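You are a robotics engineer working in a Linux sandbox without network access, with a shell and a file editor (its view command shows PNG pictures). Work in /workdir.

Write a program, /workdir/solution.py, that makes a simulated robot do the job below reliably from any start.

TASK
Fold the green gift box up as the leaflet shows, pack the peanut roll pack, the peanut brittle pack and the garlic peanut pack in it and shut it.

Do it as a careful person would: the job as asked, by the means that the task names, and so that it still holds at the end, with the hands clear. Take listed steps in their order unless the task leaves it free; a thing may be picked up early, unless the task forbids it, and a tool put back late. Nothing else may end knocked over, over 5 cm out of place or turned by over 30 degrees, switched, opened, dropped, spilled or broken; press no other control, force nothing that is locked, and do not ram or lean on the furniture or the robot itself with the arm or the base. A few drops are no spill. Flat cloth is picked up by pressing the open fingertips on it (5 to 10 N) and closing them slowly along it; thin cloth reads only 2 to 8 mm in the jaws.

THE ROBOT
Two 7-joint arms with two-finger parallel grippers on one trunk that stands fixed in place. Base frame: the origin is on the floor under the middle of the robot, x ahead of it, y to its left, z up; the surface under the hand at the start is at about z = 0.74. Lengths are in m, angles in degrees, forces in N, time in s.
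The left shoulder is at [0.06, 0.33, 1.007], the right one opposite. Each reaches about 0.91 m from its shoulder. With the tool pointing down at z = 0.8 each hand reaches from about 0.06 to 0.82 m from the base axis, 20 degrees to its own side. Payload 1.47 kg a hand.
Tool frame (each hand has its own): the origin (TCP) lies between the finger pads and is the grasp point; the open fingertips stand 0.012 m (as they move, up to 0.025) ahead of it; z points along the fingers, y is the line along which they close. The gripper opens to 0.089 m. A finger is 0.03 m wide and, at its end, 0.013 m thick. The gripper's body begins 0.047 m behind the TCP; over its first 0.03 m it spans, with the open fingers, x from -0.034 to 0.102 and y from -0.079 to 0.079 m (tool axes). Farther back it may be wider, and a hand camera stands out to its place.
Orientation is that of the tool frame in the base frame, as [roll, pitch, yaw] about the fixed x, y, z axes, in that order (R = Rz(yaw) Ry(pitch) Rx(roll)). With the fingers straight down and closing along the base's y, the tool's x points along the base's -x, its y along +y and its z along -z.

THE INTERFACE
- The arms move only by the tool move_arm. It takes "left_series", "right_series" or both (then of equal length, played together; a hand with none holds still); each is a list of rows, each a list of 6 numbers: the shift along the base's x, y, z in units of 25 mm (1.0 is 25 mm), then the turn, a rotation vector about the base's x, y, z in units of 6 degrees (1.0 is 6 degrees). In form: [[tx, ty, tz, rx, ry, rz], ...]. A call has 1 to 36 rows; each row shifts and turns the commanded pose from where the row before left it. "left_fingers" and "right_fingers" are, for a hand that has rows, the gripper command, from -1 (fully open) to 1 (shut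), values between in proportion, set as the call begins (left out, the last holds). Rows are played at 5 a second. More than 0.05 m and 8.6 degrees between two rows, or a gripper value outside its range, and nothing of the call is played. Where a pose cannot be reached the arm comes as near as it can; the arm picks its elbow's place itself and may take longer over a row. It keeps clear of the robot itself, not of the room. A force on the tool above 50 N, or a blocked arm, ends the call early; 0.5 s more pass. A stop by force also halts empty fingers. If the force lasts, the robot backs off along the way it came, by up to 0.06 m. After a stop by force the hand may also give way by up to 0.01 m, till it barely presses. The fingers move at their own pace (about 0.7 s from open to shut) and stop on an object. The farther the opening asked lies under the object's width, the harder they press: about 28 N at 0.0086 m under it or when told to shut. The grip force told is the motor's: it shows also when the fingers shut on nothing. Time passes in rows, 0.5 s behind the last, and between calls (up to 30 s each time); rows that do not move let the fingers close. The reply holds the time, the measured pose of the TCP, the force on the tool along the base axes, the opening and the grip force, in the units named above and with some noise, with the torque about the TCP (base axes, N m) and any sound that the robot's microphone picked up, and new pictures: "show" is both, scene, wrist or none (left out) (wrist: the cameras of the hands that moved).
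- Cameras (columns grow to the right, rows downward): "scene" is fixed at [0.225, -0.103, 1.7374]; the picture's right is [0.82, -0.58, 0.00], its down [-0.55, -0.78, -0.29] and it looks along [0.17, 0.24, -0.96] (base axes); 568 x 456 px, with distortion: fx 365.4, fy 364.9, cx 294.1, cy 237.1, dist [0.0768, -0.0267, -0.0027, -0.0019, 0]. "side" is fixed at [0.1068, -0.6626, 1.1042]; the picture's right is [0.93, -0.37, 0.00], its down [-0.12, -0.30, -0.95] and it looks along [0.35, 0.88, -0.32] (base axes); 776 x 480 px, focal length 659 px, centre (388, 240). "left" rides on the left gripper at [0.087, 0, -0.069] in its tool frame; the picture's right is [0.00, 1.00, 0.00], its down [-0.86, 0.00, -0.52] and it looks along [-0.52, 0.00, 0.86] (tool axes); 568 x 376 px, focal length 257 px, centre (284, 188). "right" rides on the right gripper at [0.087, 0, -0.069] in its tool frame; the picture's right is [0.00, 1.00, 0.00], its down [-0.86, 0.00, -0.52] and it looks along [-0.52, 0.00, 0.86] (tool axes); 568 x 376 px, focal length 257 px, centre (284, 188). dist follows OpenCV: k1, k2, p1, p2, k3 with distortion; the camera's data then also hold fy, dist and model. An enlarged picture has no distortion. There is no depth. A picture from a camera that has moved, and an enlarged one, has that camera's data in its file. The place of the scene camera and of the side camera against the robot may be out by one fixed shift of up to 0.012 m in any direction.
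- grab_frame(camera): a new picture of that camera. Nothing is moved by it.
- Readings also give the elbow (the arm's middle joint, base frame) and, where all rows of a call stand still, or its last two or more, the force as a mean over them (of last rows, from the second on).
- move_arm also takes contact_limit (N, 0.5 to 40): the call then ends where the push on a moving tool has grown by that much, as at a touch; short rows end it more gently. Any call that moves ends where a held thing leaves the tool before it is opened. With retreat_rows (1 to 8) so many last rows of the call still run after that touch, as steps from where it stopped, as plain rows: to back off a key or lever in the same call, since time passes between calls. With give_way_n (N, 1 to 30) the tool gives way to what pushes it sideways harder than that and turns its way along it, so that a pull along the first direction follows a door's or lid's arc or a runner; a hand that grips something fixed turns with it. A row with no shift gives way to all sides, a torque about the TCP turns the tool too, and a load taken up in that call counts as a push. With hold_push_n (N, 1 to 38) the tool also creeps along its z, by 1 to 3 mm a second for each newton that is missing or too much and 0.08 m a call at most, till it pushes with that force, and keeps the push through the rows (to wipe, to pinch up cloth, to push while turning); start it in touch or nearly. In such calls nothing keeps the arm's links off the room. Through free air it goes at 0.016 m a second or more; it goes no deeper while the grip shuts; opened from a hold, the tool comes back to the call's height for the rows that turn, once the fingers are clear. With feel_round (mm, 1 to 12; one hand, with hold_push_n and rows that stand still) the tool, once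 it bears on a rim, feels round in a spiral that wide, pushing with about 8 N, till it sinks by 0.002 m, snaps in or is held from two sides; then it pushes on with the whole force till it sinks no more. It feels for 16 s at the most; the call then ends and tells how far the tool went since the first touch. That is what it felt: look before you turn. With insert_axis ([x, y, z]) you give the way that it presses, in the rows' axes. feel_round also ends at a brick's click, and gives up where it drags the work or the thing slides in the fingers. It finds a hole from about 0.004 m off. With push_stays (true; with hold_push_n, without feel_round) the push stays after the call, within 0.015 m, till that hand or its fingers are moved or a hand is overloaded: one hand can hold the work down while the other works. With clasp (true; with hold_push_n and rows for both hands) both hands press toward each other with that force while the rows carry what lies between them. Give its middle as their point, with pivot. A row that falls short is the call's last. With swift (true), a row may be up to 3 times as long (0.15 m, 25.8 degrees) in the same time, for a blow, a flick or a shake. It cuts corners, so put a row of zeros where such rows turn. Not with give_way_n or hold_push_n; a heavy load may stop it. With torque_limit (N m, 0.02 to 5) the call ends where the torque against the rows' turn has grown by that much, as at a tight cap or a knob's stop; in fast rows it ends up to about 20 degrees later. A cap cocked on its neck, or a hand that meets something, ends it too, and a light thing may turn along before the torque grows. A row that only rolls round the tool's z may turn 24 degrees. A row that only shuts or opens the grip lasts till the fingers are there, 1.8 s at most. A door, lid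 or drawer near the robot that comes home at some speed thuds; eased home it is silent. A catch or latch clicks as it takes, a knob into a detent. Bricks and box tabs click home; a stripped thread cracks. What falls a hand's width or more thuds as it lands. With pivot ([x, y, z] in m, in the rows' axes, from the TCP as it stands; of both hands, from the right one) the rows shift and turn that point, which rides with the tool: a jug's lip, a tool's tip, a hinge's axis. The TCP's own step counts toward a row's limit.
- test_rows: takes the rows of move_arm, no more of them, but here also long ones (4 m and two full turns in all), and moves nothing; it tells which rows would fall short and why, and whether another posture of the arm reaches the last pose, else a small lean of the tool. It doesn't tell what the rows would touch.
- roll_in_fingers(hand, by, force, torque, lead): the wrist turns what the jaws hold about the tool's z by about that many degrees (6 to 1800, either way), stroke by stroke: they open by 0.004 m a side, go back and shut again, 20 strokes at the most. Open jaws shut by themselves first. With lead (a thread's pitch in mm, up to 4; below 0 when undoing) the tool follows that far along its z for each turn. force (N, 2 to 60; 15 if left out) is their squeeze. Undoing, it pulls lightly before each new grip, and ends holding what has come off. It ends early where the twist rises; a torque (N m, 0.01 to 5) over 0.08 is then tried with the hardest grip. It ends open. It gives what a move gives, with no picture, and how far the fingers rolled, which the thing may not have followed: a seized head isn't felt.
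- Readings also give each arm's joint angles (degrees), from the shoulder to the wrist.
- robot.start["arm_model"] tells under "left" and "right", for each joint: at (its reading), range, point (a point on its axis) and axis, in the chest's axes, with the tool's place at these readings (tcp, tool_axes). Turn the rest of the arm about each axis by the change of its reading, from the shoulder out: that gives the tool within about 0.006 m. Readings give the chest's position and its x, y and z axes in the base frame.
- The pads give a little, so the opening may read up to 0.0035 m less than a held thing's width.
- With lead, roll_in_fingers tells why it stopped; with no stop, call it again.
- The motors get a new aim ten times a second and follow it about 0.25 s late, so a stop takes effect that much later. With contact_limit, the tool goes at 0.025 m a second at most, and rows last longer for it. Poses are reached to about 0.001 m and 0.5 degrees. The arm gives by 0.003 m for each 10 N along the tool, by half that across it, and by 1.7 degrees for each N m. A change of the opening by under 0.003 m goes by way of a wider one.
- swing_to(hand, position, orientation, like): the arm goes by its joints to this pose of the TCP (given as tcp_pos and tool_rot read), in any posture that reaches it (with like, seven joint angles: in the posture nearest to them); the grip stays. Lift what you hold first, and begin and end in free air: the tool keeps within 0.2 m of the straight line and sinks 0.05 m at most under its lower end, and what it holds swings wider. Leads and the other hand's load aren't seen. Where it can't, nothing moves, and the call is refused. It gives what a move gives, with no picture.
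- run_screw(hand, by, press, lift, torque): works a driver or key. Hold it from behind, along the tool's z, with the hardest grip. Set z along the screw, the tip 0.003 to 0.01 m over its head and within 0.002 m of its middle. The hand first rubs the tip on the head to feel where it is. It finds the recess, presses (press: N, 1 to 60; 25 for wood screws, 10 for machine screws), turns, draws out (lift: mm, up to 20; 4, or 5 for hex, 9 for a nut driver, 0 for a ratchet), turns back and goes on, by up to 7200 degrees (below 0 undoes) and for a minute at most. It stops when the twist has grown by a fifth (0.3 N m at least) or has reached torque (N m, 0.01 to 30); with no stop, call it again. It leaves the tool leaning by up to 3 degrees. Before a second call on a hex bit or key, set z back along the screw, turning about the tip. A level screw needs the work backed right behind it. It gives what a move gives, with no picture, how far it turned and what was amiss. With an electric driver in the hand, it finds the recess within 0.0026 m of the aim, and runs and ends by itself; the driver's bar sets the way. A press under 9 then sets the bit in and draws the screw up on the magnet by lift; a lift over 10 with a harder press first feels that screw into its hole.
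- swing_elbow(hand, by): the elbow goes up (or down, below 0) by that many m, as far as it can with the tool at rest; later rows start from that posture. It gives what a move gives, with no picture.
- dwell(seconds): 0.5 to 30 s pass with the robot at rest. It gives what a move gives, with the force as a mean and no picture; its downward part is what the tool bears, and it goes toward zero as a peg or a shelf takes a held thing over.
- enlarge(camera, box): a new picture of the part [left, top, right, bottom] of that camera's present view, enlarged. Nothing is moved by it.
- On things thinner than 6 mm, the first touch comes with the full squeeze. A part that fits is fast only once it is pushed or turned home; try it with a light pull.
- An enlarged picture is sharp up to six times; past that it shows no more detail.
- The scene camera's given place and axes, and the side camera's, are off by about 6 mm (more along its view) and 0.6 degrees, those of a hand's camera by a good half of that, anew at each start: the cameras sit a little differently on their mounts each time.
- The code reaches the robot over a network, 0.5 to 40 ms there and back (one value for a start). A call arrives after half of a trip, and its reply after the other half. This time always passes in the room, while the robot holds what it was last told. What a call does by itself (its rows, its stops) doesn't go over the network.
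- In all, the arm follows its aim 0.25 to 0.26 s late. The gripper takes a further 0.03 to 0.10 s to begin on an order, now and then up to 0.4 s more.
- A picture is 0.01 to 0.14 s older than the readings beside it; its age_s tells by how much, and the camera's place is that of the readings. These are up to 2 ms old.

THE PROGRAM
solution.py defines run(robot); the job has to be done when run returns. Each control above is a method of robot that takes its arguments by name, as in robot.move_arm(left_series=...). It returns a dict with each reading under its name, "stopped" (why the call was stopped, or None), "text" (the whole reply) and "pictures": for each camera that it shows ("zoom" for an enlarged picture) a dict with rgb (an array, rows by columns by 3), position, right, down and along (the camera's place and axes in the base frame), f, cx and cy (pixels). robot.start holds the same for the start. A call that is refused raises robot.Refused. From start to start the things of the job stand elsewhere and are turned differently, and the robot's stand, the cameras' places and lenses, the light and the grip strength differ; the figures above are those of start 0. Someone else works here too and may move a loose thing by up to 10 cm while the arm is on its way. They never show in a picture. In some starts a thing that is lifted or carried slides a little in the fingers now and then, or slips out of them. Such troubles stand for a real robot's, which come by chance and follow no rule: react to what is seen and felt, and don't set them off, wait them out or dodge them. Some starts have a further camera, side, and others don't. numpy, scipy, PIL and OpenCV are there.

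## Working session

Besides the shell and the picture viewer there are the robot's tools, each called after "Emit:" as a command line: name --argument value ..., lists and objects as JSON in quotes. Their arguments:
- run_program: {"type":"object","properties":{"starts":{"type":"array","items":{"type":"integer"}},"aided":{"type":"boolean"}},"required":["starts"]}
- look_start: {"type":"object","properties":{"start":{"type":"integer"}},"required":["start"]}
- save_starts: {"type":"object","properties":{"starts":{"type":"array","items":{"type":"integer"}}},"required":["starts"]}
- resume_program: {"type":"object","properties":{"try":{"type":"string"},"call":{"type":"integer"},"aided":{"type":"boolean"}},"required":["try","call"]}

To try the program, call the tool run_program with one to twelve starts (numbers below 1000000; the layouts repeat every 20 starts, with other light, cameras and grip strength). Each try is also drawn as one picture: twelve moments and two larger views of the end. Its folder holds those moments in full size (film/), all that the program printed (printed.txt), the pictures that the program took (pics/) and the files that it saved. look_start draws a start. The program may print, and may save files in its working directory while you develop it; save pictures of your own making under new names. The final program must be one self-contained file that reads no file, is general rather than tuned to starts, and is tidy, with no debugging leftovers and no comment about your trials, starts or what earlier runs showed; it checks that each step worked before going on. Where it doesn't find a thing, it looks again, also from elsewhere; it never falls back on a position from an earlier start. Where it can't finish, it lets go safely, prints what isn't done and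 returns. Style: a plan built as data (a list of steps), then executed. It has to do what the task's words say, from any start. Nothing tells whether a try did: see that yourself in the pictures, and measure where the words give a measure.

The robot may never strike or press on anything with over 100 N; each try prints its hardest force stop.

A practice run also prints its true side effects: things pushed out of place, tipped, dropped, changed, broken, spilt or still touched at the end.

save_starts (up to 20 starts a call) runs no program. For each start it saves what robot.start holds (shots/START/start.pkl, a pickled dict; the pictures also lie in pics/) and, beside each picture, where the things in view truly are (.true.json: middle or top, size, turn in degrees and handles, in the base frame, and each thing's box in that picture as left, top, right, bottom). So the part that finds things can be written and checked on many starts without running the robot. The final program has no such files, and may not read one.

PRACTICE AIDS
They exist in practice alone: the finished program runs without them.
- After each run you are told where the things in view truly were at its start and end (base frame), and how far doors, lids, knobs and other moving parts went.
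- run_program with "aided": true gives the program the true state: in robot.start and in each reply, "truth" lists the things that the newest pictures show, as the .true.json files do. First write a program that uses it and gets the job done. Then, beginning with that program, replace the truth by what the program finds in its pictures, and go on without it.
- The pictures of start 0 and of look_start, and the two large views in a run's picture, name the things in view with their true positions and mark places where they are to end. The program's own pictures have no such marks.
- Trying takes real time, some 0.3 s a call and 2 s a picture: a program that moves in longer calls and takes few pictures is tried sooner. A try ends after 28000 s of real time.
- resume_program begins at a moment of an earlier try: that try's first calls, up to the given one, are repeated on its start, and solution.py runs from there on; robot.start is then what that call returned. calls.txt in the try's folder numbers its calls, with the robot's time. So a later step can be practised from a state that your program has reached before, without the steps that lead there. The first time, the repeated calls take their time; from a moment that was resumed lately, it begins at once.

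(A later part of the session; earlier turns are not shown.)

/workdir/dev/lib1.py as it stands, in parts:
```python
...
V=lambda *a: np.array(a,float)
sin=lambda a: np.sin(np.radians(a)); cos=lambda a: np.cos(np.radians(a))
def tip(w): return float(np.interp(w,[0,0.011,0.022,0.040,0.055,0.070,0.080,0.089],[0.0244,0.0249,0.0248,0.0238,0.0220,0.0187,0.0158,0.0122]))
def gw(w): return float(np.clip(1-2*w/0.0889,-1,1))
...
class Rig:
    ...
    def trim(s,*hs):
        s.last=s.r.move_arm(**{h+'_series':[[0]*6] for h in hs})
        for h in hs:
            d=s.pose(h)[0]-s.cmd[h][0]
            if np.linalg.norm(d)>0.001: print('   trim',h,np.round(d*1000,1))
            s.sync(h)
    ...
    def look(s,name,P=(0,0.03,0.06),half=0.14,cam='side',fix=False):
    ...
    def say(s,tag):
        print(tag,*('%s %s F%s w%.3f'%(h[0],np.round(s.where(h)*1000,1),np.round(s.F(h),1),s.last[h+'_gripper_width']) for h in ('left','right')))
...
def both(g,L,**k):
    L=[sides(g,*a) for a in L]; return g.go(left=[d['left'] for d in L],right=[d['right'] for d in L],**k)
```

Emit:
resume_program --try "023_start5" --call 102 --aided true

```text
start 5: the program ran to its end; ended at 225 s after 44 calls; force stops 0; side effects: none; picture: runs/024_start5/film.png
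truly, at the start (base frame, m): green gift box middle [0.468, 0.118, 0.741], turned -73.0 degrees; peanut roll pack middle [0.457, -0.369, 0.754], turned -22.0 degrees; green gift box inside top [0.472, 0.119, 0.742], turned -73.0 degrees; peanut brittle pack middle [0.491, -0.294, 0.754], turned -25.0 degrees; garlic peanut pack middle [0.524, -0.219, 0.754], turned -28.0 degrees; green gift box front wall middle [0.39, 0.095, 0.741], turned to 0.0 degrees (shut 90.0, open 0.0); green gift box left outer wall middle [0.433, 0.235, 0.741], turned to -0.0 degrees (shut 90.0, open 0.0); green gift box back wall middle [0.547, 0.141, 0.741], turned to -0.0 degrees (shut 90.0, open 0.0); green gift box left front ear middle [0.358, 0.205, 0.741], turned to -0.0 degrees (shut 90.0, open 0.0); green gift box left wall top middle [0.424, 0.265, 0.741], turned to 0.0 degrees (shut 90.0, open 0.0); green gift box left back ear middle [0.512, 0.251, 0.741], turned to 0.0 degrees (shut 90.0, open 0.0); green gift box right outer wall middle [0.503, 0.001, 0.741], turned to -0.0 degrees (shut 90.0, open 0.0); green gift box right front ear middle [0.423, -0.014, 0.741], turned to -0.0 degrees (shut 90.0, open 0.0); green gift box left inner wall middle [0.416, 0.294, 0.741], turned to 0.0 degrees (shut 90.0, open 0.0); snack tray middle [0.491, -0.294, 0.746], turned -24.0 degrees; green gift box right back ear middle [0.577, 0.031, 0.741], turned to 0.0 degrees (shut 90.0, open 0.0)
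truly, at the end (base frame, m): green gift box middle [0.44, 0.125, 0.741], turned -90.0 degrees; peanut roll pack middle [0.457, -0.369, 0.754], turned -22.0 degrees; green gift box inside top [0.444, 0.125, 0.742], turned -90.0 degrees; peanut brittle pack middle [0.491, -0.294, 0.754], turned -25.0 degrees; garlic peanut pack middle [0.524, -0.219, 0.754], turned -28.0 degrees; green gift box right inner wall middle [0.44, -0.055, 0.753], turned to 23.7 degrees (shut 90.0, open 0.0); green gift box left inner wall middle [0.439, 0.306, 0.753], turned to 24.2 degrees (shut 90.0, open 0.0); green gift box right wall top middle [0.44, -0.028, 0.741], turned to 0.8 degrees (shut 90.0, open 0.0); green gift box left wall top middle [0.439, 0.278, 0.741], turned to 0.9 degrees (shut 90.0, open 0.0); green gift box right outer wall middle [0.44, 0.003, 0.741], turned to 0.1 degrees (shut 90.0, open 0.0); green gift box left outer wall middle [0.439, 0.247, 0.741], turned to 0.3 degrees (shut 90.0, open 0.0); green gift box right front ear middle [0.404, 0.028, 0.771], turned to 75.8 degrees (shut 90.0, open 0.0); green gift box right back ear middle [0.477, 0.028, 0.772], turned to 73.5 degrees (shut 90.0, open 0.0); green gift box left back ear middle [0.477, 0.222, 0.772], turned to 74.8 degrees (shut 90.0, open 0.0); green gift box left front ear middle [0.404, 0.221, 0.771], turned to 77.2 degrees (shut 90.0, open 0.0); green gift box left lid wing middle [0.516, 0.232, 0.849], turned to 0.1 degrees (shut 90.0, open 0.0)
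truly, parts that move: green gift box front wall turns from 90 (shut) to 0 (open) degrees: 0 at the start, 0 to 92 on the way, 80.5 at the end; green gift box left outer wall turns from 90 (shut) to 0 (open) degrees: -0 at the start, -0.1 to 0.3 on the way, 0.3 at the end; green gift box back wall turns from 90 (shut) to 0 (open) degrees: -0 at the start, -0 to 85.3 on the way, 77.8 at the end; green gift box left front ear turns from 90 (shut) to 0 (open) degrees: -0 at the start, -4.5 to 150.9 on the way, 77.2 at the end; green gift box left wall top turns from 90 (shut) to 0 (open) degrees: 0 at the start, 0 to 13.5 on the way, 0.9 at the end; green gift box left back ear turns from 90 (shut) to 0 (open) degrees: 0 at the start, -1.4 to 146.6 on the way, 74.8 at the end; green gift box right outer wall turns from 90 (shut) to 0 (open) degrees: -0 at the start, -0.1 to 0.1 on the way, 0.1 at the end; green gift box right front ear turns from 90 (shut) to 0 (open) degrees: -0 at the start, -4.5 to 148 on the way, 75.8 at the end
   !! stopped in row 3 (right hand): the held thing left the tool; the commanded pose is now the measured one
   trim left [-0.3 -0.4 -1. ]
   trim right [-3.  -0.9 -4.8]
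 > hr1_150 BW=69 FW=75 LBE=75 LFE=77 RBE=144 RFE=-4 | off -0.8 0.3 yaw -0.1 z 0 tilt 0 | F [-0.5  0.  10.9] [-0.1 -0.1 -0.2]
 > ir1 BW=69 FW=75 LBE=75 LFE=77 RBE=74 | off -0.8 0.3 yaw -0.3 z 0 tilt 0 | F [-1.5 -1.8 10.5] [0.  1.1 0.1]
   trim right [-1.1 -0.4 -0.8]
 > hr-1_150 BW=69 FW=76 LBE=75 LFE=77 RBE=74 RFE=148 | off -0.8 0.7 yaw 0.0 z 0 tilt 0 | F [-0.1 -0.1 10. ] [ 0.9  0.3 -0.6]
 > ir-1 BW=69 FW=74 LBE=75 LFE=77 RFE=76 | off -0.8 0.7 yaw 0.0 z 0 tilt 0 | F [-0.8 -1.   9.7] [-0.2  0.   0.5]
 > j BW=85 FW=80 LBE=75 LFE=77 RBE=74 RFE=76 | off -0.8 1.2 yaw 0.2 z 0 tilt 0 | F [ 0.1 -1.8 11. ] [0.1 0.3 0.6]
 > k LBE=75 RBE=74 RFE=76 | off -1.2 0.6 yaw 0.0 z 0 tilt 0 | F [0.3 0.6 0.1] [ 0.6 -0.4 -0.1]
[0.439  0.1254 0.74  ] -90.0
   trim right [ 1.7 -0.6 -1.1]
clasp l [-225.9    0.8    0.7] F[-6.8  0.2  1.1] w0.000 r [225.2  -0.    0.5] F[ 6.7 -1.4  3.5] w0.000
 > l_30 LBE=75 LFE=77 LIW=15 LWT=14 RBE=74 RFE=76 RIW=15 RWT=13 | off 0.0 1.0 yaw 0.0 z 0 tilt 0 | F [-6.6 -0.7  3. ] [ 7.5 -1.   1.9]
 > l_60 LBE=75 LFE=77 LIW=54 LWT=10 RBE=74 RFE=76 RIW=53 RWT=10 | off -0.6 1.0 yaw 0.0 z 0 tilt 0 | F [-2.4  1.   2.7] [ 2.1 -0.   3.4]
 > l_rest LBE=75 LFE=77 LIW=24 RBE=74 RFE=76 RIW=24 | off 0.4 0.6 yaw 0.2 z 0 tilt 0 | F [ 0.5  0.5 -0.2] [-0.5  0.3  0.2]
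```

```bash
cd /workdir; tail -1 runs/024_start5/calls.txt; cat > dev/f9.py <<'EOF'
def run(robot):
    g=Rig(robot); g.c,g.yaw=V(0.4396,0.125,0.74),-89.8
    K=(0,0.013,0.02); S=((0.09,0,0.05),0.08)
    both(g,[((0.225,0,0.06),-180,(0,0),K),((0.225,0,0.06),-90,(30,0),K)]); g.trim('left','right')
    both(g,[((0.218,0,0.0165),-90,(30,0),K)]); both(g,[((0.19,0,0.018),-90,(30,0),K)],v=0.006); g.look('a_ramp',*S)
    arc=lambda a,l: ((0.0933+0.095*cos(a),0,0.001+0.095*sin(a)),-90,(l,-10*min(1,a/70)),K)
    both(g,[arc(a,30) for a in (20,30,45,60)],v=0.008); g.look('b_60',*S)
    both(g,[arc(75,25),arc(90,15),arc(105,10)],v=0.008); g.look('c_105',*S)
    # finger I: pad-side corner follows
    w=0.045; T=(0,w/2+0.004,tip(w))
    def I(x,z,l=5): return ((x,0,z),-90,(l,-10),T)
    both(g,[I(0.068,0.088),I(0.06,0.075),I(0.055,0.062)],v=0.005,lf=gw(w),rf=gw(w)); g.look('d_flat',*S)
    both(g,[I(0.052,0.045,3),I(0.05,0.03,0)],v=0.005); g.look('e_down',*S); g.say('e')
    both(g,[I(0.047,0.014,0)],v=0.005); g.look('f_low',*S); g.say('f')
    for w in (0.03,0.015,0.0):
        both(g,[((0.0948,0,0.014),-90,(0,-10),(0,-max(w,0.006)/2,tip(w)))]*2,v=0.003,lf=gw(w),rf=gw(w)); g.look('g_%02d'%(w*1000),*S); g.say('g')
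    both(g,[((0.0948,0,0.014),-90,(0,-10),(0,-0.02,tip(0.04)))]*2,v=0.01,lf=gw(0.04),rf=gw(0.04)); g.look('h_open',*S)
EOF
cat dev/lib1.py dev/f9.py > solution.py
```

```text
146 224.7 s enlarge
```

```bash
cd /workdir; ls dev runs; cat dev/lib1.py; cat dev/f9.py
```

```text
dev:
e1.py
e10.py
e11.py
e2.py
e3.py
e4.py
e5.py
e6.py
e7.py
e8.py
e9.py
f1.py
f2.py
f3.py
f4.py
f5.py
f6.py
f7.py
f8.py
f9.py
lib0.py
lib1.py
mont.py
top.py

runs:
002_start7
003_start7
004_start5
005_start5
006_start5
007_start5
008_start5
009_start5
010_start5
011_start5
012_start5
013_start5
014_start5
015_start5
016_start5
017_start5
018_start5
019_start5
020_start5
021_start5
022_start5
023_start5
024_start5
import json, time
import numpy as np
from PIL import Image
from scipy.spatial.transform import Rotation as Rot
np.set_printoptions(precision=4,suppress=True,linewidth=200)
def rz(a): return Rot.from_euler('z',a,degrees=True).as_matrix()
DOWN=np.diag([1.,-1,-1])
V=lambda *a: np.array(a,float)
sin=lambda a: np.sin(np.radians(a)); cos=lambda a: np.cos(np.radians(a))
def tip(w): return float(np.interp(w,[0,0.011,0.022,0.040,0.055,0.070,0.080,0.089],[0.0244,0.0249,0.0248,0.0238,0.0220,0.0187,0.0158,0.0122]))
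def gw(w): return float(np.clip(1-2*w/0.0889,-1,1))
def ori(az,lean): return Rot.from_rotvec([-lean[1],lean[0],0],degrees=True).as_matrix()@rz(az)@DOWN
MID={'left':-45.,'right':-322.}   # middle of the range of the camera's azimuth (base frame)
class Rig:
    def __init__(s,robot):
        s.r=robot; s.last=robot.start; s.cmd={}; s.T={}; s.cams={k:v for k,v in robot.start.get('pictures',{}).items() if k in ('side','scene')}
        s.note(robot.start); s.c=V(0,0,0.74); s.yaw=0.
        for h in ('left','right'): s.sync(h,MID[h])
    def note(s,r):
        for t in r.get('truth') or []: s.T[t['name'].replace('green gift box ','')]=t
    def pose(s,h): return np.array(s.last[h+'_tcp_pos']),Rot.from_euler('xyz',s.last[h+'_tool_rot'],degrees=True).as_matrix()
    def sync(s,h,near=None):
        p,R=s.pose(h); u=-R[:,2]; n=np.hypot(u[0],u[1]); lean=u[:2]/max(n,1e-9)*np.degrees(np.arctan2(n,u[2]))
        x=Rot.from_rotvec([lean[1],-lean[0],0],degrees=True).apply(R[:,0]); az=np.degrees(np.arctan2(x[1],x[0]))
        near=s.cmd[h][1] if near is None else near
        s.cmd[h]=(p,near+(az-near+180)%360-180,lean)
    def F(s,h): return rz(-s.yaw)@np.array(s.last[h+'_ft_force'])
    def at(s,P,az,lean=(0,0),t=(0,0,0.0244)):
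        B=rz(s.yaw); return (s.c+B@V(*P),az+s.yaw,B[:2,:2]@V(*lean),V(*t))
    def here(s,h,d=(0,0,0)):
        p,az,l=s.cmd[h]; return (p+rz(s.yaw)@V(*d),az,l,V(0,0,0))
    def where(s,h,t=(0,0,0.0244)):
        p,R=s.pose(h); return rz(-s.yaw)@(p+R@V(*t)-s.c)
    def go(s,left=None,right=None,v=0.03,w=7.5,lf=None,rf=None,**kw):
        W={h:(x if isinstance(x,list) else [x]) for h,x in (('left',left),('right',right)) if x is not None}
        m=max(len(x) for x in W.values()); seq={h:[s.cmd[h]] for h in W}; idx=[]
        for i in range(m):
            seg={}; n=1
            for h in W:
                p,az,l=seq[h][-1]; P,AZ,L,t=W[h][min(i,len(W[h])-1)]; P0=p+ori(az,l)@t
                seg[h]=(P0,az,l,P,AZ,L,t)
                n=max(n,np.linalg.norm(P-P0)/v,np.linalg.norm(P-ori(AZ,L)@t-p)/0.04,np.hypot(AZ-az,np.linalg.norm(L-l)*1.3)/w)
            n=int(np.ceil(n-1e-6)); idx+=[i]*n
            for h,(P0,az,l,P,AZ,L,t) in seg.items():
                for k in np.arange(1,n+1)/n:
                    a=az+k*(AZ-az); e=l+k*(L-l); seq[h].append((P0+k*(P-P0)-ori(a,e)@t,a,e))
        rows={h:[[float(x) for x in np.r_[(b[0]-a[0])/0.025,Rot.from_matrix(ori(*b[1:])@ori(*a[1:]).T).as_rotvec(degrees=True)/6]] for a,b in zip(q,q[1:])] for h,q in seq.items()}
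        for a in range(0,len(idx),36):
            k=dict(kw)
            for h in W: k[h+'_series']=rows[h][a:a+36]
            if lf is not None: k['left_fingers']=lf
            if rf is not None: k['right_fingers']=rf
            s.last=s.r.move_arm(**k); s.note(s.last)
            extra=[l for l in s.last['text'].split('\n') if not l.startswith(('clock','left_','right_','chest','left joints','right joints','truth')) and 'as much as was asked' not in l and 'force on the tool changed' not in l]
            if extra: print('   !!',' | '.join(extra)[:260])
            if 'out of reach' in s.last['text']: raise RuntimeError('short')
            if s.last['stopped']:
                for h in W: s.cmd[h]=seq[h][min(a+18,len(idx))]; s.sync(h)
                if 'left the tool' in s.last['stopped']:
                    j=int(np.argmin([sum(np.linalg.norm(seq[h][i+1][0]-s.cmd[h][0]) for h in W) for i in range(a,min(a+36,len(idx)))]))+a
                    return s.go(**{h:W[h][min(idx[j],len(W[h])-1):] for h in W},v=v,w=w,**kw)
                return s.last['stopped']
        for h in W: s.cmd[h]=seq[h][-1]
        if 'hold_push_n' in kw:
            for h in W: s.sync(h)
    def trim(s,*hs):
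        s.last=s.r.move_arm(**{h+'_series':[[0]*6] for h in hs})
        for h in hs:
            d=s.pose(h)[0]-s.cmd[h][0]
            if np.linalg.norm(d)>0.001: print('   trim',h,np.round(d*1000,1))
            s.sync(h)
    def grip(s,**k):
        s.last=s.r.move_arm(**{h+'_series':[[0]*6] for h in k},**{h+'_fingers':gw(w) for h,w in k.items()})
        extra=[l for l in s.last['text'].split('\n') if not l.startswith(('clock','left_','right_','chest','left joints','right joints','truth')) and 'as much as was asked' not in l]
        if extra: print('   !!',' | '.join(extra)[:260])
    def snap(s,cam,name,box=None):
        r=s.r.enlarge(camera=cam,box=box) if box is not None else s.r.grab_frame(camera=cam)
        p=r['pictures']['zoom' if box is not None else cam]; s.note(r)
        Image.fromarray(p['rgb']).save('%s.png'%name)
        json.dump({k:(v.tolist() if hasattr(v,'tolist') else v) for k,v in p.items() if k!='rgb'},open(name+'.json','w'))
        return p
    def zoom(s,cam,name,P,half):
        if cam not in s.cams: s.cams[cam]=s.r.grab_frame(camera=cam)['pictures'][cam]
        c=s.cams[cam]
        d=np.array(P)-c['position']; z=d@c['along']
        u=c['cx']+c['f']*(d@c['right'])/z; v=c['cy']+c['f']*(d@c['down'])/z; k=c['f']*half/z
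        H,Wd=c['rgb'].shape[:2]
        return s.snap(cam,name,[int(max(0,u-k*Wd/H)),int(max(0,v-k)),int(min(Wd,u+k*Wd/H)),int(min(H,v+k))])
    def look(s,name,P=(0,0.03,0.06),half=0.14,cam='side',fix=False):
        s.T={}; s.zoom(cam,name,s.c+rz(s.yaw)@V(*P),half)
        sh=lambda k: ''.join(x[0] for x in k.split()).upper() if ' ' in k else k
        
        if 'back wall' not in s.T or 'front wall' not in s.T:
            c=s.cams[cam]; d=s.c+V(0,0,0.03)-c['position']; z=d@c['along']; u=int(c['cx']+c['f']*(d@c['right'])/z); v=int(c['cy']+c['f']*(d@c['down'])/z)
            s.note(s.r.enlarge(camera=cam,box=[u-20,v-20,u+20,v+20]))
        A=' '.join('%s=%.0f'%(sh(k),t['now']) for k,t in sorted(s.T.items()) if abs(t.get('now',0))>1.5)
        try:
            c,yaw=boxpose(s); d=rz(-s.yaw)@(c-s.c)*1000; b=s.T['green gift box']
            print(' >',name,A,'| off %.1f %.1f yaw %.1f z %.0f tilt %s'%(d[0],d[1],(yaw-s.yaw+180)%360-180,(b['centre'][2]-.741)*1000,b.get('tilt')),'| F',*(np.round(s.F(h),1) for h in ('left','right')))
            if fix: s.c,s.yaw=c,yaw
        except KeyError: print(' >',name,A)
    def say(s,tag):
        print(tag,*('%s %s F%s w%.3f'%(h[0],np.round(s.where(h)*1000,1),np.round(s.F(h),1),s.last[h+'_gripper_width']) for h in ('left','right')))
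PIV={'back wall':(0,.0535),'front wall':(0,-.0535),'left outer wall':(-.0933,0),'right outer wall':(.0933,0)}
FLAT={'left back ear':(-.091,.0823),'right back ear':(.091,.0823),'left front ear':(-.091,-.0823),'right front ear':(.091,-.0823),'lid':(0,.1104),'left wall top':(-.1503,0),'right wall top':(.1503,0),'tuck flap':(0,.215)}
def boxpose(g):
    A=[(0,0)];B=[g.T['green gift box']['centre'][:2]]
    for k,p in PIV.items():
        if k in g.T: A.append(p);B.append(g.T[k]['pivot'][:2])
    for k,p in FLAT.items():
        if k in g.T and abs(g.T[k]['pivot'][2]-0.741)<0.0005: A.append(p);B.append(g.T[k]['pivot'][:2])
    A=np.array(A);B=np.array(B);a=A-A.mean(0);b=B-B.mean(0)
    yaw=np.degrees(np.arctan2((a[:,0]*b[:,1]-a[:,1]*b[:,0]).sum(),(a*b).sum()))
    R=rz(yaw); c=B.mean(0)-R[:2,:2]@A.mean(0)
    return np.r_[c,0.74],yaw
TIPV=np.array([(x,y,z) for x in (-.015,.015) for y,z in ((-.0075,.0244),(.0075,.0244),(-.013,.02),(.013,.02))])
def touch(g,P,n,az,lean):
    """closed fingertip against the plane through P with outward normal n"""
    R=ori(az,lean); k=np.max((TIPV-V(0,0,.0244))@R.T@-n)
    return g.at(P+n*(k+0.00075),az,lean)
def holder(g,h,x=0.203):
    s=1 if h=='right' else -1; az=-360 if s>0 else 180; t=(0.015,0,tip(0.07)); L=(s*15,0)
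    g.go(**{h:g.at((s*x,0,0.1),az,L,t=t),h[0]+'f':gw(0.07)},w=8); g.go(**{h:g.at((s*x,0,0.008),az,L,t=t)}); g.trim(h)
    g.go(**{h:g.at((s*x,0,-0.005),az,L,t=t)},v=0.004)
def baseholder(g,h):
    s=1 if h=='right' else -1; t=(0,0,tip(0.06))
    g.go(**{h:g.at((s*0.035,0.0,0.12),-90,t=t),h[0]+'f':gw(0.06)},w=8); g.go(**{h:g.at((s*0.035,0.005,0.012),-90,t=t)}); g.trim(h)
    g.go(**{h:g.at((s*0.035,0.005,-0.004),-90,t=t)},v=0.004)
def ear(g,h,f,wall=80,r=0.037):
    s=1 if h=='right' else -1
    a=V(0,f*cos(wall),sin(wall)); n=V(0,-f*sin(wall),cos(wall)); X=V(s,0,0); O=V(s*0.091,f*0.0535,0.001)+0.008*a
    def at(th,d=(0,0,0)):
        u=cos(th)*X+sin(th)*n; m=sin(th)*X-cos(th)*n
        P=O+r*u; P[2]=0.0105+0.002*sin(th)
        return touch(g,P+V(s*d[0],f*d[1],d[2]),m,-90,(s*45,f*np.interp(th,[30,100,130],[15,0,-10 if f>0 else 0])))
    return at
def ears(g,h,fine=True):
    s=1 if h=='right' else -1; S=((s*0.06,0,0.04),0.09)
    for f in (1,-1):
        at=ear(g,h,f)
        g.go(**{h:[at(0,(0.08,0.02,0.09)),at(0,(0.06,0.02,0.01))]}); g.trim(h); g.go(**{h:[at(0,(0.0,0.02,0.002))]})
        for A in (((0,15,30),(45,60),(80,100,115,130),(140,150)) if fine else ((0,15,30,45,60,80,100,115,130,140,150),)):
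            g.go(**{h:[at(th) for th in A]},v=0.01); g.look('h%s%d_%03d'%(h[0],f,A[-1]),*S,cam='scene')
        g.go(**{h:[at(th) for th in (135,120,100,80,60)]+[at(60,(0.06,0,0.07))]},v=0.015); g.look('i%s%d'%(h[0],f),*S,cam='scene')
def sides(g,P,az,lean,t=(0,0,0.0244)):
    """mirrored poses; arguments are those of the right hand"""
    return dict(right=g.at(P,az,lean,t),left=g.at((-P[0],P[1],P[2]),-180-az,(-lean[0],lean[1]),(t[0],-t[1],t[2])))
def both(g,L,**k):
    L=[sides(g,*a) for a in L]; return g.go(left=[d['left'] for d in L],right=[d['right'] for d in L],**k)
def run(robot):
    g=Rig(robot); g.c,g.yaw=V(0.4396,0.125,0.74),-89.8
    K=(0,0.013,0.02); S=((0.09,0,0.05),0.08)
    both(g,[((0.225,0,0.06),-180,(0,0),K),((0.225,0,0.06),-90,(30,0),K)]); g.trim('left','right')
    both(g,[((0.218,0,0.0165),-90,(30,0),K)]); both(g,[((0.19,0,0.018),-90,(30,0),K)],v=0.006); g.look('a_ramp',*S)
    arc=lambda a,l: ((0.0933+0.095*cos(a),0,0.001+0.095*sin(a)),-90,(l,-10*min(1,a/70)),K)
    both(g,[arc(a,30) for a in (20,30,45,60)],v=0.008); g.look('b_60',*S)
    both(g,[arc(75,25),arc(90,15),arc(105,10)],v=0.008); g.look('c_105',*S)
    # finger I: pad-side corner follows
    w=0.045; T=(0,w/2+0.004,tip(w))
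    def I(x,z,l=5): return ((x,0,z),-90,(l,-10),T)
    both(g,[I(0.068,0.088),I(0.06,0.075),I(0.055,0.062)],v=0.005,lf=gw(w),rf=gw(w)); g.look('d_flat',*S)
    both(g,[I(0.052,0.045,3),I(0.05,0.03,0)],v=0.005); g.look('e_down',*S); g.say('e')
    both(g,[I(0.047,0.014,0)],v=0.005); g.look('f_low',*S); g.say('f')
    for w in (0.03,0.015,0.0):
        both(g,[((0.0948,0,0.014),-90,(0,-10),(0,-max(w,0.006)/2,tip(w)))]*2,v=0.003,lf=gw(w),rf=gw(w)); g.look('g_%02d'%(w*1000),*S); g.say('g')
    both(g,[((0.0948,0,0.014),-90,(0,-10),(0,-0.02,tip(0.04)))]*2,v=0.01,lf=gw(0.04),rf=gw(0.04)); g.look('h_open',*S)
```

```bash
cd /workdir; for f in f1 f2 f5 f6 f7 f8; do echo "#### $f"; cat dev/$f.py; done
```

```text
#### f1
def run(robot):
    g=Rig(robot); g.c,g.yaw=boxpose(g)
    g.cmd['left']=(g.cmd['left'][0],-180.,g.cmd['left'][2]); g.sync('left')
    E=(0.015,0,0.0244)
    def sides(x,z,a=-2): return dict(left=g.at((-x,0,z),0,(-a,0),E),right=g.at((x,0,z),-180,(a,0),E))
    g.go(**sides(0.222,0.1),lf=1,rf=1); g.go(**sides(0.222,0.01)); g.go(**sides(0.222,-0.0005),v=0.003); g.go(**sides(0.2085,-0.0005),v=0.003)
    c0,y0=g.c,g.yaw; L=[];R=[]
    for t in np.linspace(0,1,9)[1:]:
        g.c=c0+t*(V(0.44,0.12,0.74)-c0); g.yaw=y0+t*(-90-y0); d=sides(0.2085,-0.0005); L.append(d['left']); R.append(d['right'])
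    g.go(left=L,right=R,v=0.008); g.go(**sides(0.222,0.002)); g.go(**sides(0.222,0.15,0))
    g.look('a_moved',fix=True); print(g.c,g.yaw)
    Fr=lambda y,z,a: g.at((0.03,y,z),-90,(0,-a),(-0.015,0,0.0244))
    Bk=lambda y,z,a: g.at((0.03,y,z),-90,(0,a),E)
    g.go(left=[g.at((-0.15,0.2,0.15),-45),Bk(0.277,0.1,-2)],right=[g.at((0.15,-0.1,0.15),-135),Fr(-0.12,0.1,-2)])
    g.go(left=Bk(0.277,0.01,-2),right=Fr(-0.12,0.01,-2))
    g.go(left=Bk(0.277,-0.0005,-2),right=Fr(-0.12,-0.0005,-2),v=0.003); g.say('down')
    g.go(left=Bk(0.2605,-0.0005,-2),right=Fr(-0.104,-0.0005,-2),v=0.003); g.say('clasp')
    way=[Fr(-0.0535-0.0565*np.sqrt(1-(z/0.0565)**2)+0.006,z,a) for z,a in ((0.002,3),(0.005,10),(0.010,20),(0.015,30))]
    g.go(right=way,v=0.003,w=4); g.look('b_lift',(0,-0.05,0.03),0.08)
    g.go(left=Bk(0.2655,-0.0005,-2),right=Fr(-0.085,0.016,30),v=0.004); g.look('c_push',(0,-0.05,0.03),0.08)
    arc=lambda th,a,r=0.045: Fr(-0.0535-r*cos(th)-0.001*sin(th),r*sin(th)-0.001*cos(th),a)
    g.go(right=[arc(th,max(0,30-(th-60)/2)) for th in (60,75,90,105,120,135)],v=0.008); g.look('d_135',(0,-0.05,0.03),0.08)
    g.go(right=[arc(th,0) for th in (145,152)],v=0.004); g.look('e_152',(0,-0.05,0.03),0.08)
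    g.go(right=[arc(th,min(20,max(0,30-(th-60)/2))) for th in (135,120,105,90,75,65)],v=0.008); g.look('f_rest',(0,-0.05,0.03),0.08)
    # back wall, first pass
    g.go(right=Fr(-0.08,0.002,0+1e-3) if 0 else Fr(-0.075,0.014,25)); g.go(right=Fr(-0.056,0.014,25),v=0.004)
    g.go(left=Bk(0.2605,-0.0005,-2),v=0.003); g.look('g_stop',(0,0.08,0.05),0.16)
#### f2
def run(robot):
    g=Rig(robot); g.c,g.yaw=V(0.44,0.12,0.74),-90.08
    E=(0.015,0,0.0244); N=(-0.015,0,0.0244)
    Fr=lambda y,z,a: g.at((0.03,y,z),-90,(0,-a),N)
    Bk=lambda y,z,a: g.at((0.03,y,z),-90,(0,a),E)
    g.go(left=[g.at((-0.15,0.2,0.15),-45),Bk(0.277,0.1,-2)],right=[g.at((0.15,-0.1,0.15),-135),Fr(-0.12,0.1,-2)])
    g.go(left=Bk(0.277,0.01,-2),right=Fr(-0.12,0.01,-2))
    g.go(left=Bk(0.277,-0.001,-2),right=Fr(-0.12,-0.001,-2),v=0.003); g.say('down')
    g.go(left=Bk(0.2605,-0.001,-2),right=Fr(-0.104,-0.001,-2),v=0.003); g.say('clasp')
    edge=lambda th,r: Fr(-0.0535-r*cos(th),r*sin(th)-0.001,-2)
    S=((0,-0.05,0.03),0.08)
    g.go(right=[edge(th,0.0505) for th in (5,10,20,30)],v=0.004); g.look('a_30',*S)
    g.go(right=[edge(th,0.052) for th in (40,50,60)],left=Bk(0.263,-0.001,-2),v=0.004); g.look('b_60',*S)
    g.go(right=[edge(45,0.056),edge(30,0.06),edge(20,0.065)],left=Bk(0.2665,-0.001,-2),v=0.006); g.look('c_rest',*S)
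    arc=lambda th,a,r=0.045: Fr(-0.0535-r*cos(th)-0.001*sin(th),r*sin(th)-0.001*cos(th),a)
    g.go(right=[Fr(-0.115,0.014,20)]+[arc(th,min(20,max(0,30-(th-60)/2))) for th in (30,45,60,75,90,105,120,135)],v=0.008); g.look('d_135',*S)
    g.go(right=[arc(th,0) for th in (145,158)],v=0.004); g.look('e_158',*S)
    g.go(right=[arc(th,min(20,max(0,30-(th-60)/2))) for th in (135,120,105,90,75,65)],v=0.008); g.look('f_rest',*S)
    g.go(right=[Fr(-0.075,0.03,0),Fr(-0.075,0.001,0)]); g.go(right=Fr(-0.0525,0.001,0),v=0.004)
    g.go(left=Bk(0.2625,-0.001,-2),v=0.003); S=((0,0.1,0.07),0.15); g.look('g_stop',*S)
    edge=lambda th,r: Bk(0.0535+r*cos(th),r*sin(th)-0.001,-2)
    g.go(left=[edge(th,0.209) for th in (5,10,15,20)],v=0.006); g.look('h_20',*S)
    g.go(left=[edge(th,0.2095) for th in (30,40,50)],v=0.008); g.look('i_50',*S)
    g.go(left=[edge(40,0.211),edge(30,0.213),edge(20,0.218),edge(15,0.23)],v=0.012); g.look('j_rest',*S)
#### f5
def run(robot):
    g=Rig(robot); g.c,g.yaw=V(0.44,0.12,0.74),-90.08
    g.c=g.c+rz(g.yaw)@V(-0.0015,-0.0,0)
    E=(0.015,0,0.0244); N=(-0.015,0,0.0244)
    Fr=lambda y,z,a: g.at((0.03,y,z),-90,(0,-a),N)
    Bk=lambda y,z,a: g.at((0.03,y,z),-90,(0,a),E)
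    g.go(left=Bk(0.2605,-0.001,-2),right=Fr(-0.051,-0.001,-2),v=0.003)
    edge=lambda th,r: Bk(0.215+r*cos(th),r*sin(th)-0.001,-2)
    S=((0,0.2,0.03),0.08)
    g.go(left=[edge(th,0.0455) for th in (5,10,20,30)],v=0.004)
    g.go(left=[edge(th,0.046) for th in (45,60,75,90,105,120,135)],right=Fr(-0.0545,-0.001,-2),v=0.005); g.look('b_135',*S)
    g.go(left=[edge(120,0.044),edge(105,0.043),edge(90,0.043),edge(75,0.043),edge(60,0.045),edge(50,0.05)],right=Fr(-0.0545,0.0005,0),v=0.008); g.look('c_rest',*S)
    H=lambda th,a=0,r=0.1615,dy=0,dz=0: g.at((-0.045,0.0535+r*cos(th)+dy,0.001+r*sin(th)+dz),0,(0,-a),(0,0,0.0364))
    g.go(left=[Bk(0.255,0.08,0),H(0,dz=0.06)],lf=-1); g.trim('left'); g.go(left=H(0))
    g.grip(left=0)
    g.go(right=[Fr(-0.07,0.002,0),Fr(-0.07,0.1,0)]); holder(g,'right'); g.look('d_pinch',*S); g.say('pinch')
    S=((0,0.05,0.08),0.16)
    for A in ((10,20,30,45),(60,75,90),(105,120,130,142)):
        g.go(left=[H(th,max(0,th-117),0.162) for th in A],v=0.012); g.look('e_%03d'%A[-1],*S)
    g.go(left=[H(th,max(0,th-117)) for th in (130,120,105,90,78)],v=0.015)
    g.grip(left=0.07); g.go(left=g.here('left',(0,0,0.07))); g.look('g_rest',*S)
    g.go(left=[g.at((-0.2,0.1,0.23),-90,(-20,0))],lf=1)
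    S=((-0.06,0,0.04),0.09)
    for f in (1,-1):
        at=ear(g,'left',f)
        g.go(left=[at(-30,0.07),at(-30)]); g.go(left=[at(th) for th in (0,20,40,60,80,100,120,140,158)],v=0.01); g.look('h_%d'%f,*S,cam='scene')
        g.go(left=[at(th) for th in (140,120,100,80,60)]+[at(60,0.07)],v=0.015); g.look('i_%d'%f,*S,cam='scene')
#### f6
def run(robot):
    g=Rig(robot); g.c,g.yaw=V(0.44,0.12,0.74),-90.08
    g.c=g.c+rz(g.yaw)@V(-0.0035,0.0004,0); g.yaw-=0.4
    def Y(r,th,a=0):
        return touch(g,V(-0.04,0.0535+r*cos(th),0.001+r*sin(th)),V(0,sin(th),-cos(th)),90,(-12,a))
    g.go(left=[g.at((-0.05,0.1,0.25),45),g.at((-0.04,0.2,0.24),90,(-12,0)),g.at((-0.04,0.19,0.17),90,(-12,0))],lf=1); g.trim('left')
    S=((0,0.0,0.08),0.15)
    g.go(left=[Y(0.19,th) for th in (65,80,95,110,122)]+[Y(0.14,125),Y(0.09,128),Y(0.047,130)],v=0.015); g.look('a_130',*S,cam='scene')
    g.go(left=[Y(0.047,th) for th in (140,150,158)],v=0.005); g.look('b_158',*S,cam='scene')
    g.go(left=[Y(0.047,145),Y(0.047,130),Y(0.09,128),Y(0.14,125)]+[Y(0.19,th) for th in (122,110,95,80,68)]+[g.at((-0.2,0.17,0.2),90,(-12,0))],v=0.02); g.look('c_rest',*S,cam='scene')
    g.go(left=g.at((-0.22,0.1,0.17),-90,(-20,0)),w=8)
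    ears(g,'left')
#### f7
def run(robot):
    g=Rig(robot); g.c,g.yaw=V(0.44,0.12,0.74),-90.08
    g.look('a',cam='scene',fix=True)
    g.go(right=g.here('right',(0,0,0.03))); g.go(right=g.here('right',(0,0,0.1)))
    g.go(left=g.at((-0.24,0.1,0.17),-90,(-20,0)),right=g.at((0.22,-0.05,0.17),-90),w=8)
    baseholder(g,'right'); g.look('b',cam='scene',fix=True); print(g.c,g.yaw)
    ears(g,'left')
#### f8
def run(robot):
    g=Rig(robot); g.c,g.yaw=V(0.4384,0.1242,0.74),-90.0
    g.go(right=g.here('right',(0,0,0.12))); g.go(right=g.at((0.24,0.05,0.17),-90,(20,0)),rf=1)
    baseholder(g,'left')
    ears(g,'right',False)
    g.go(right=[g.at((0.13,-0.1,0.1),-90,(20,-20)),g.at((0.06,-0.1,0.045),-90,(30,-20))]); g.go(right=touch(g,V(0.06,-0.052,0.04),V(0,-1,0),-90,(30,-20)),v=0.01)
    g.go(right=[g.at((0.06,-0.1,0.045),-90,(30,-20)),g.at((0.2,-0.08,0.12),-90,(45,0)),g.at((0.2,0.12,0.1),-90,(45,15)),g.at((0.075,0.12,0.04),-90,(45,25))]); g.go(right=touch(g,V(0.075,0.056,0.035),V(0,1,0),-90,(45,25)),v=0.01)
    g.look('j',cam='scene')
    g.go(right=[g.at((0.075,0.12,0.04),-90,(45,25)),g.at((0.22,0.12,0.1),-90,(30,15)),g.at((0.24,0,0.1),-90)])
    g.go(left=g.here('left',(0,0,0.12))); g.go(left=g.at((-0.24,0,0.12),-90),lf=1)
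    g.look('k',cam='scene',fix=True); print(g.c,g.yaw)
    E=(0.015,0,0.0244)
    both(g,[((0.224,0,0.1),-180,(-2,0),E),((0.224,0,0.01),-180,(-2,0),E)]); g.trim('left','right')
    both(g,[((0.224,0,-0.001),-180,(-2,0),E),((0.207,0,-0.001),-180,(-2,0),E)],v=0.003); g.say('clasp')
    edge=lambda th,r: ((0.1527+r*cos(th),0,r*sin(th)-0.001),-180,(-2,0),E)
    S=((0.1,0,0.04),0.12)
    both(g,[edge(th,0.055) for th in (5,10,20,30)],v=0.004); g.look('l_30',*S,cam='scene')
    both(g,[edge(th,0.056) for th in (45,60)],v=0.004); g.look('l_60',*S,cam='scene')
    both(g,[edge(45,0.059),edge(30,0.063),edge(20,0.072)],v=0.006); g.look('l_rest',*S,cam='scene')
```

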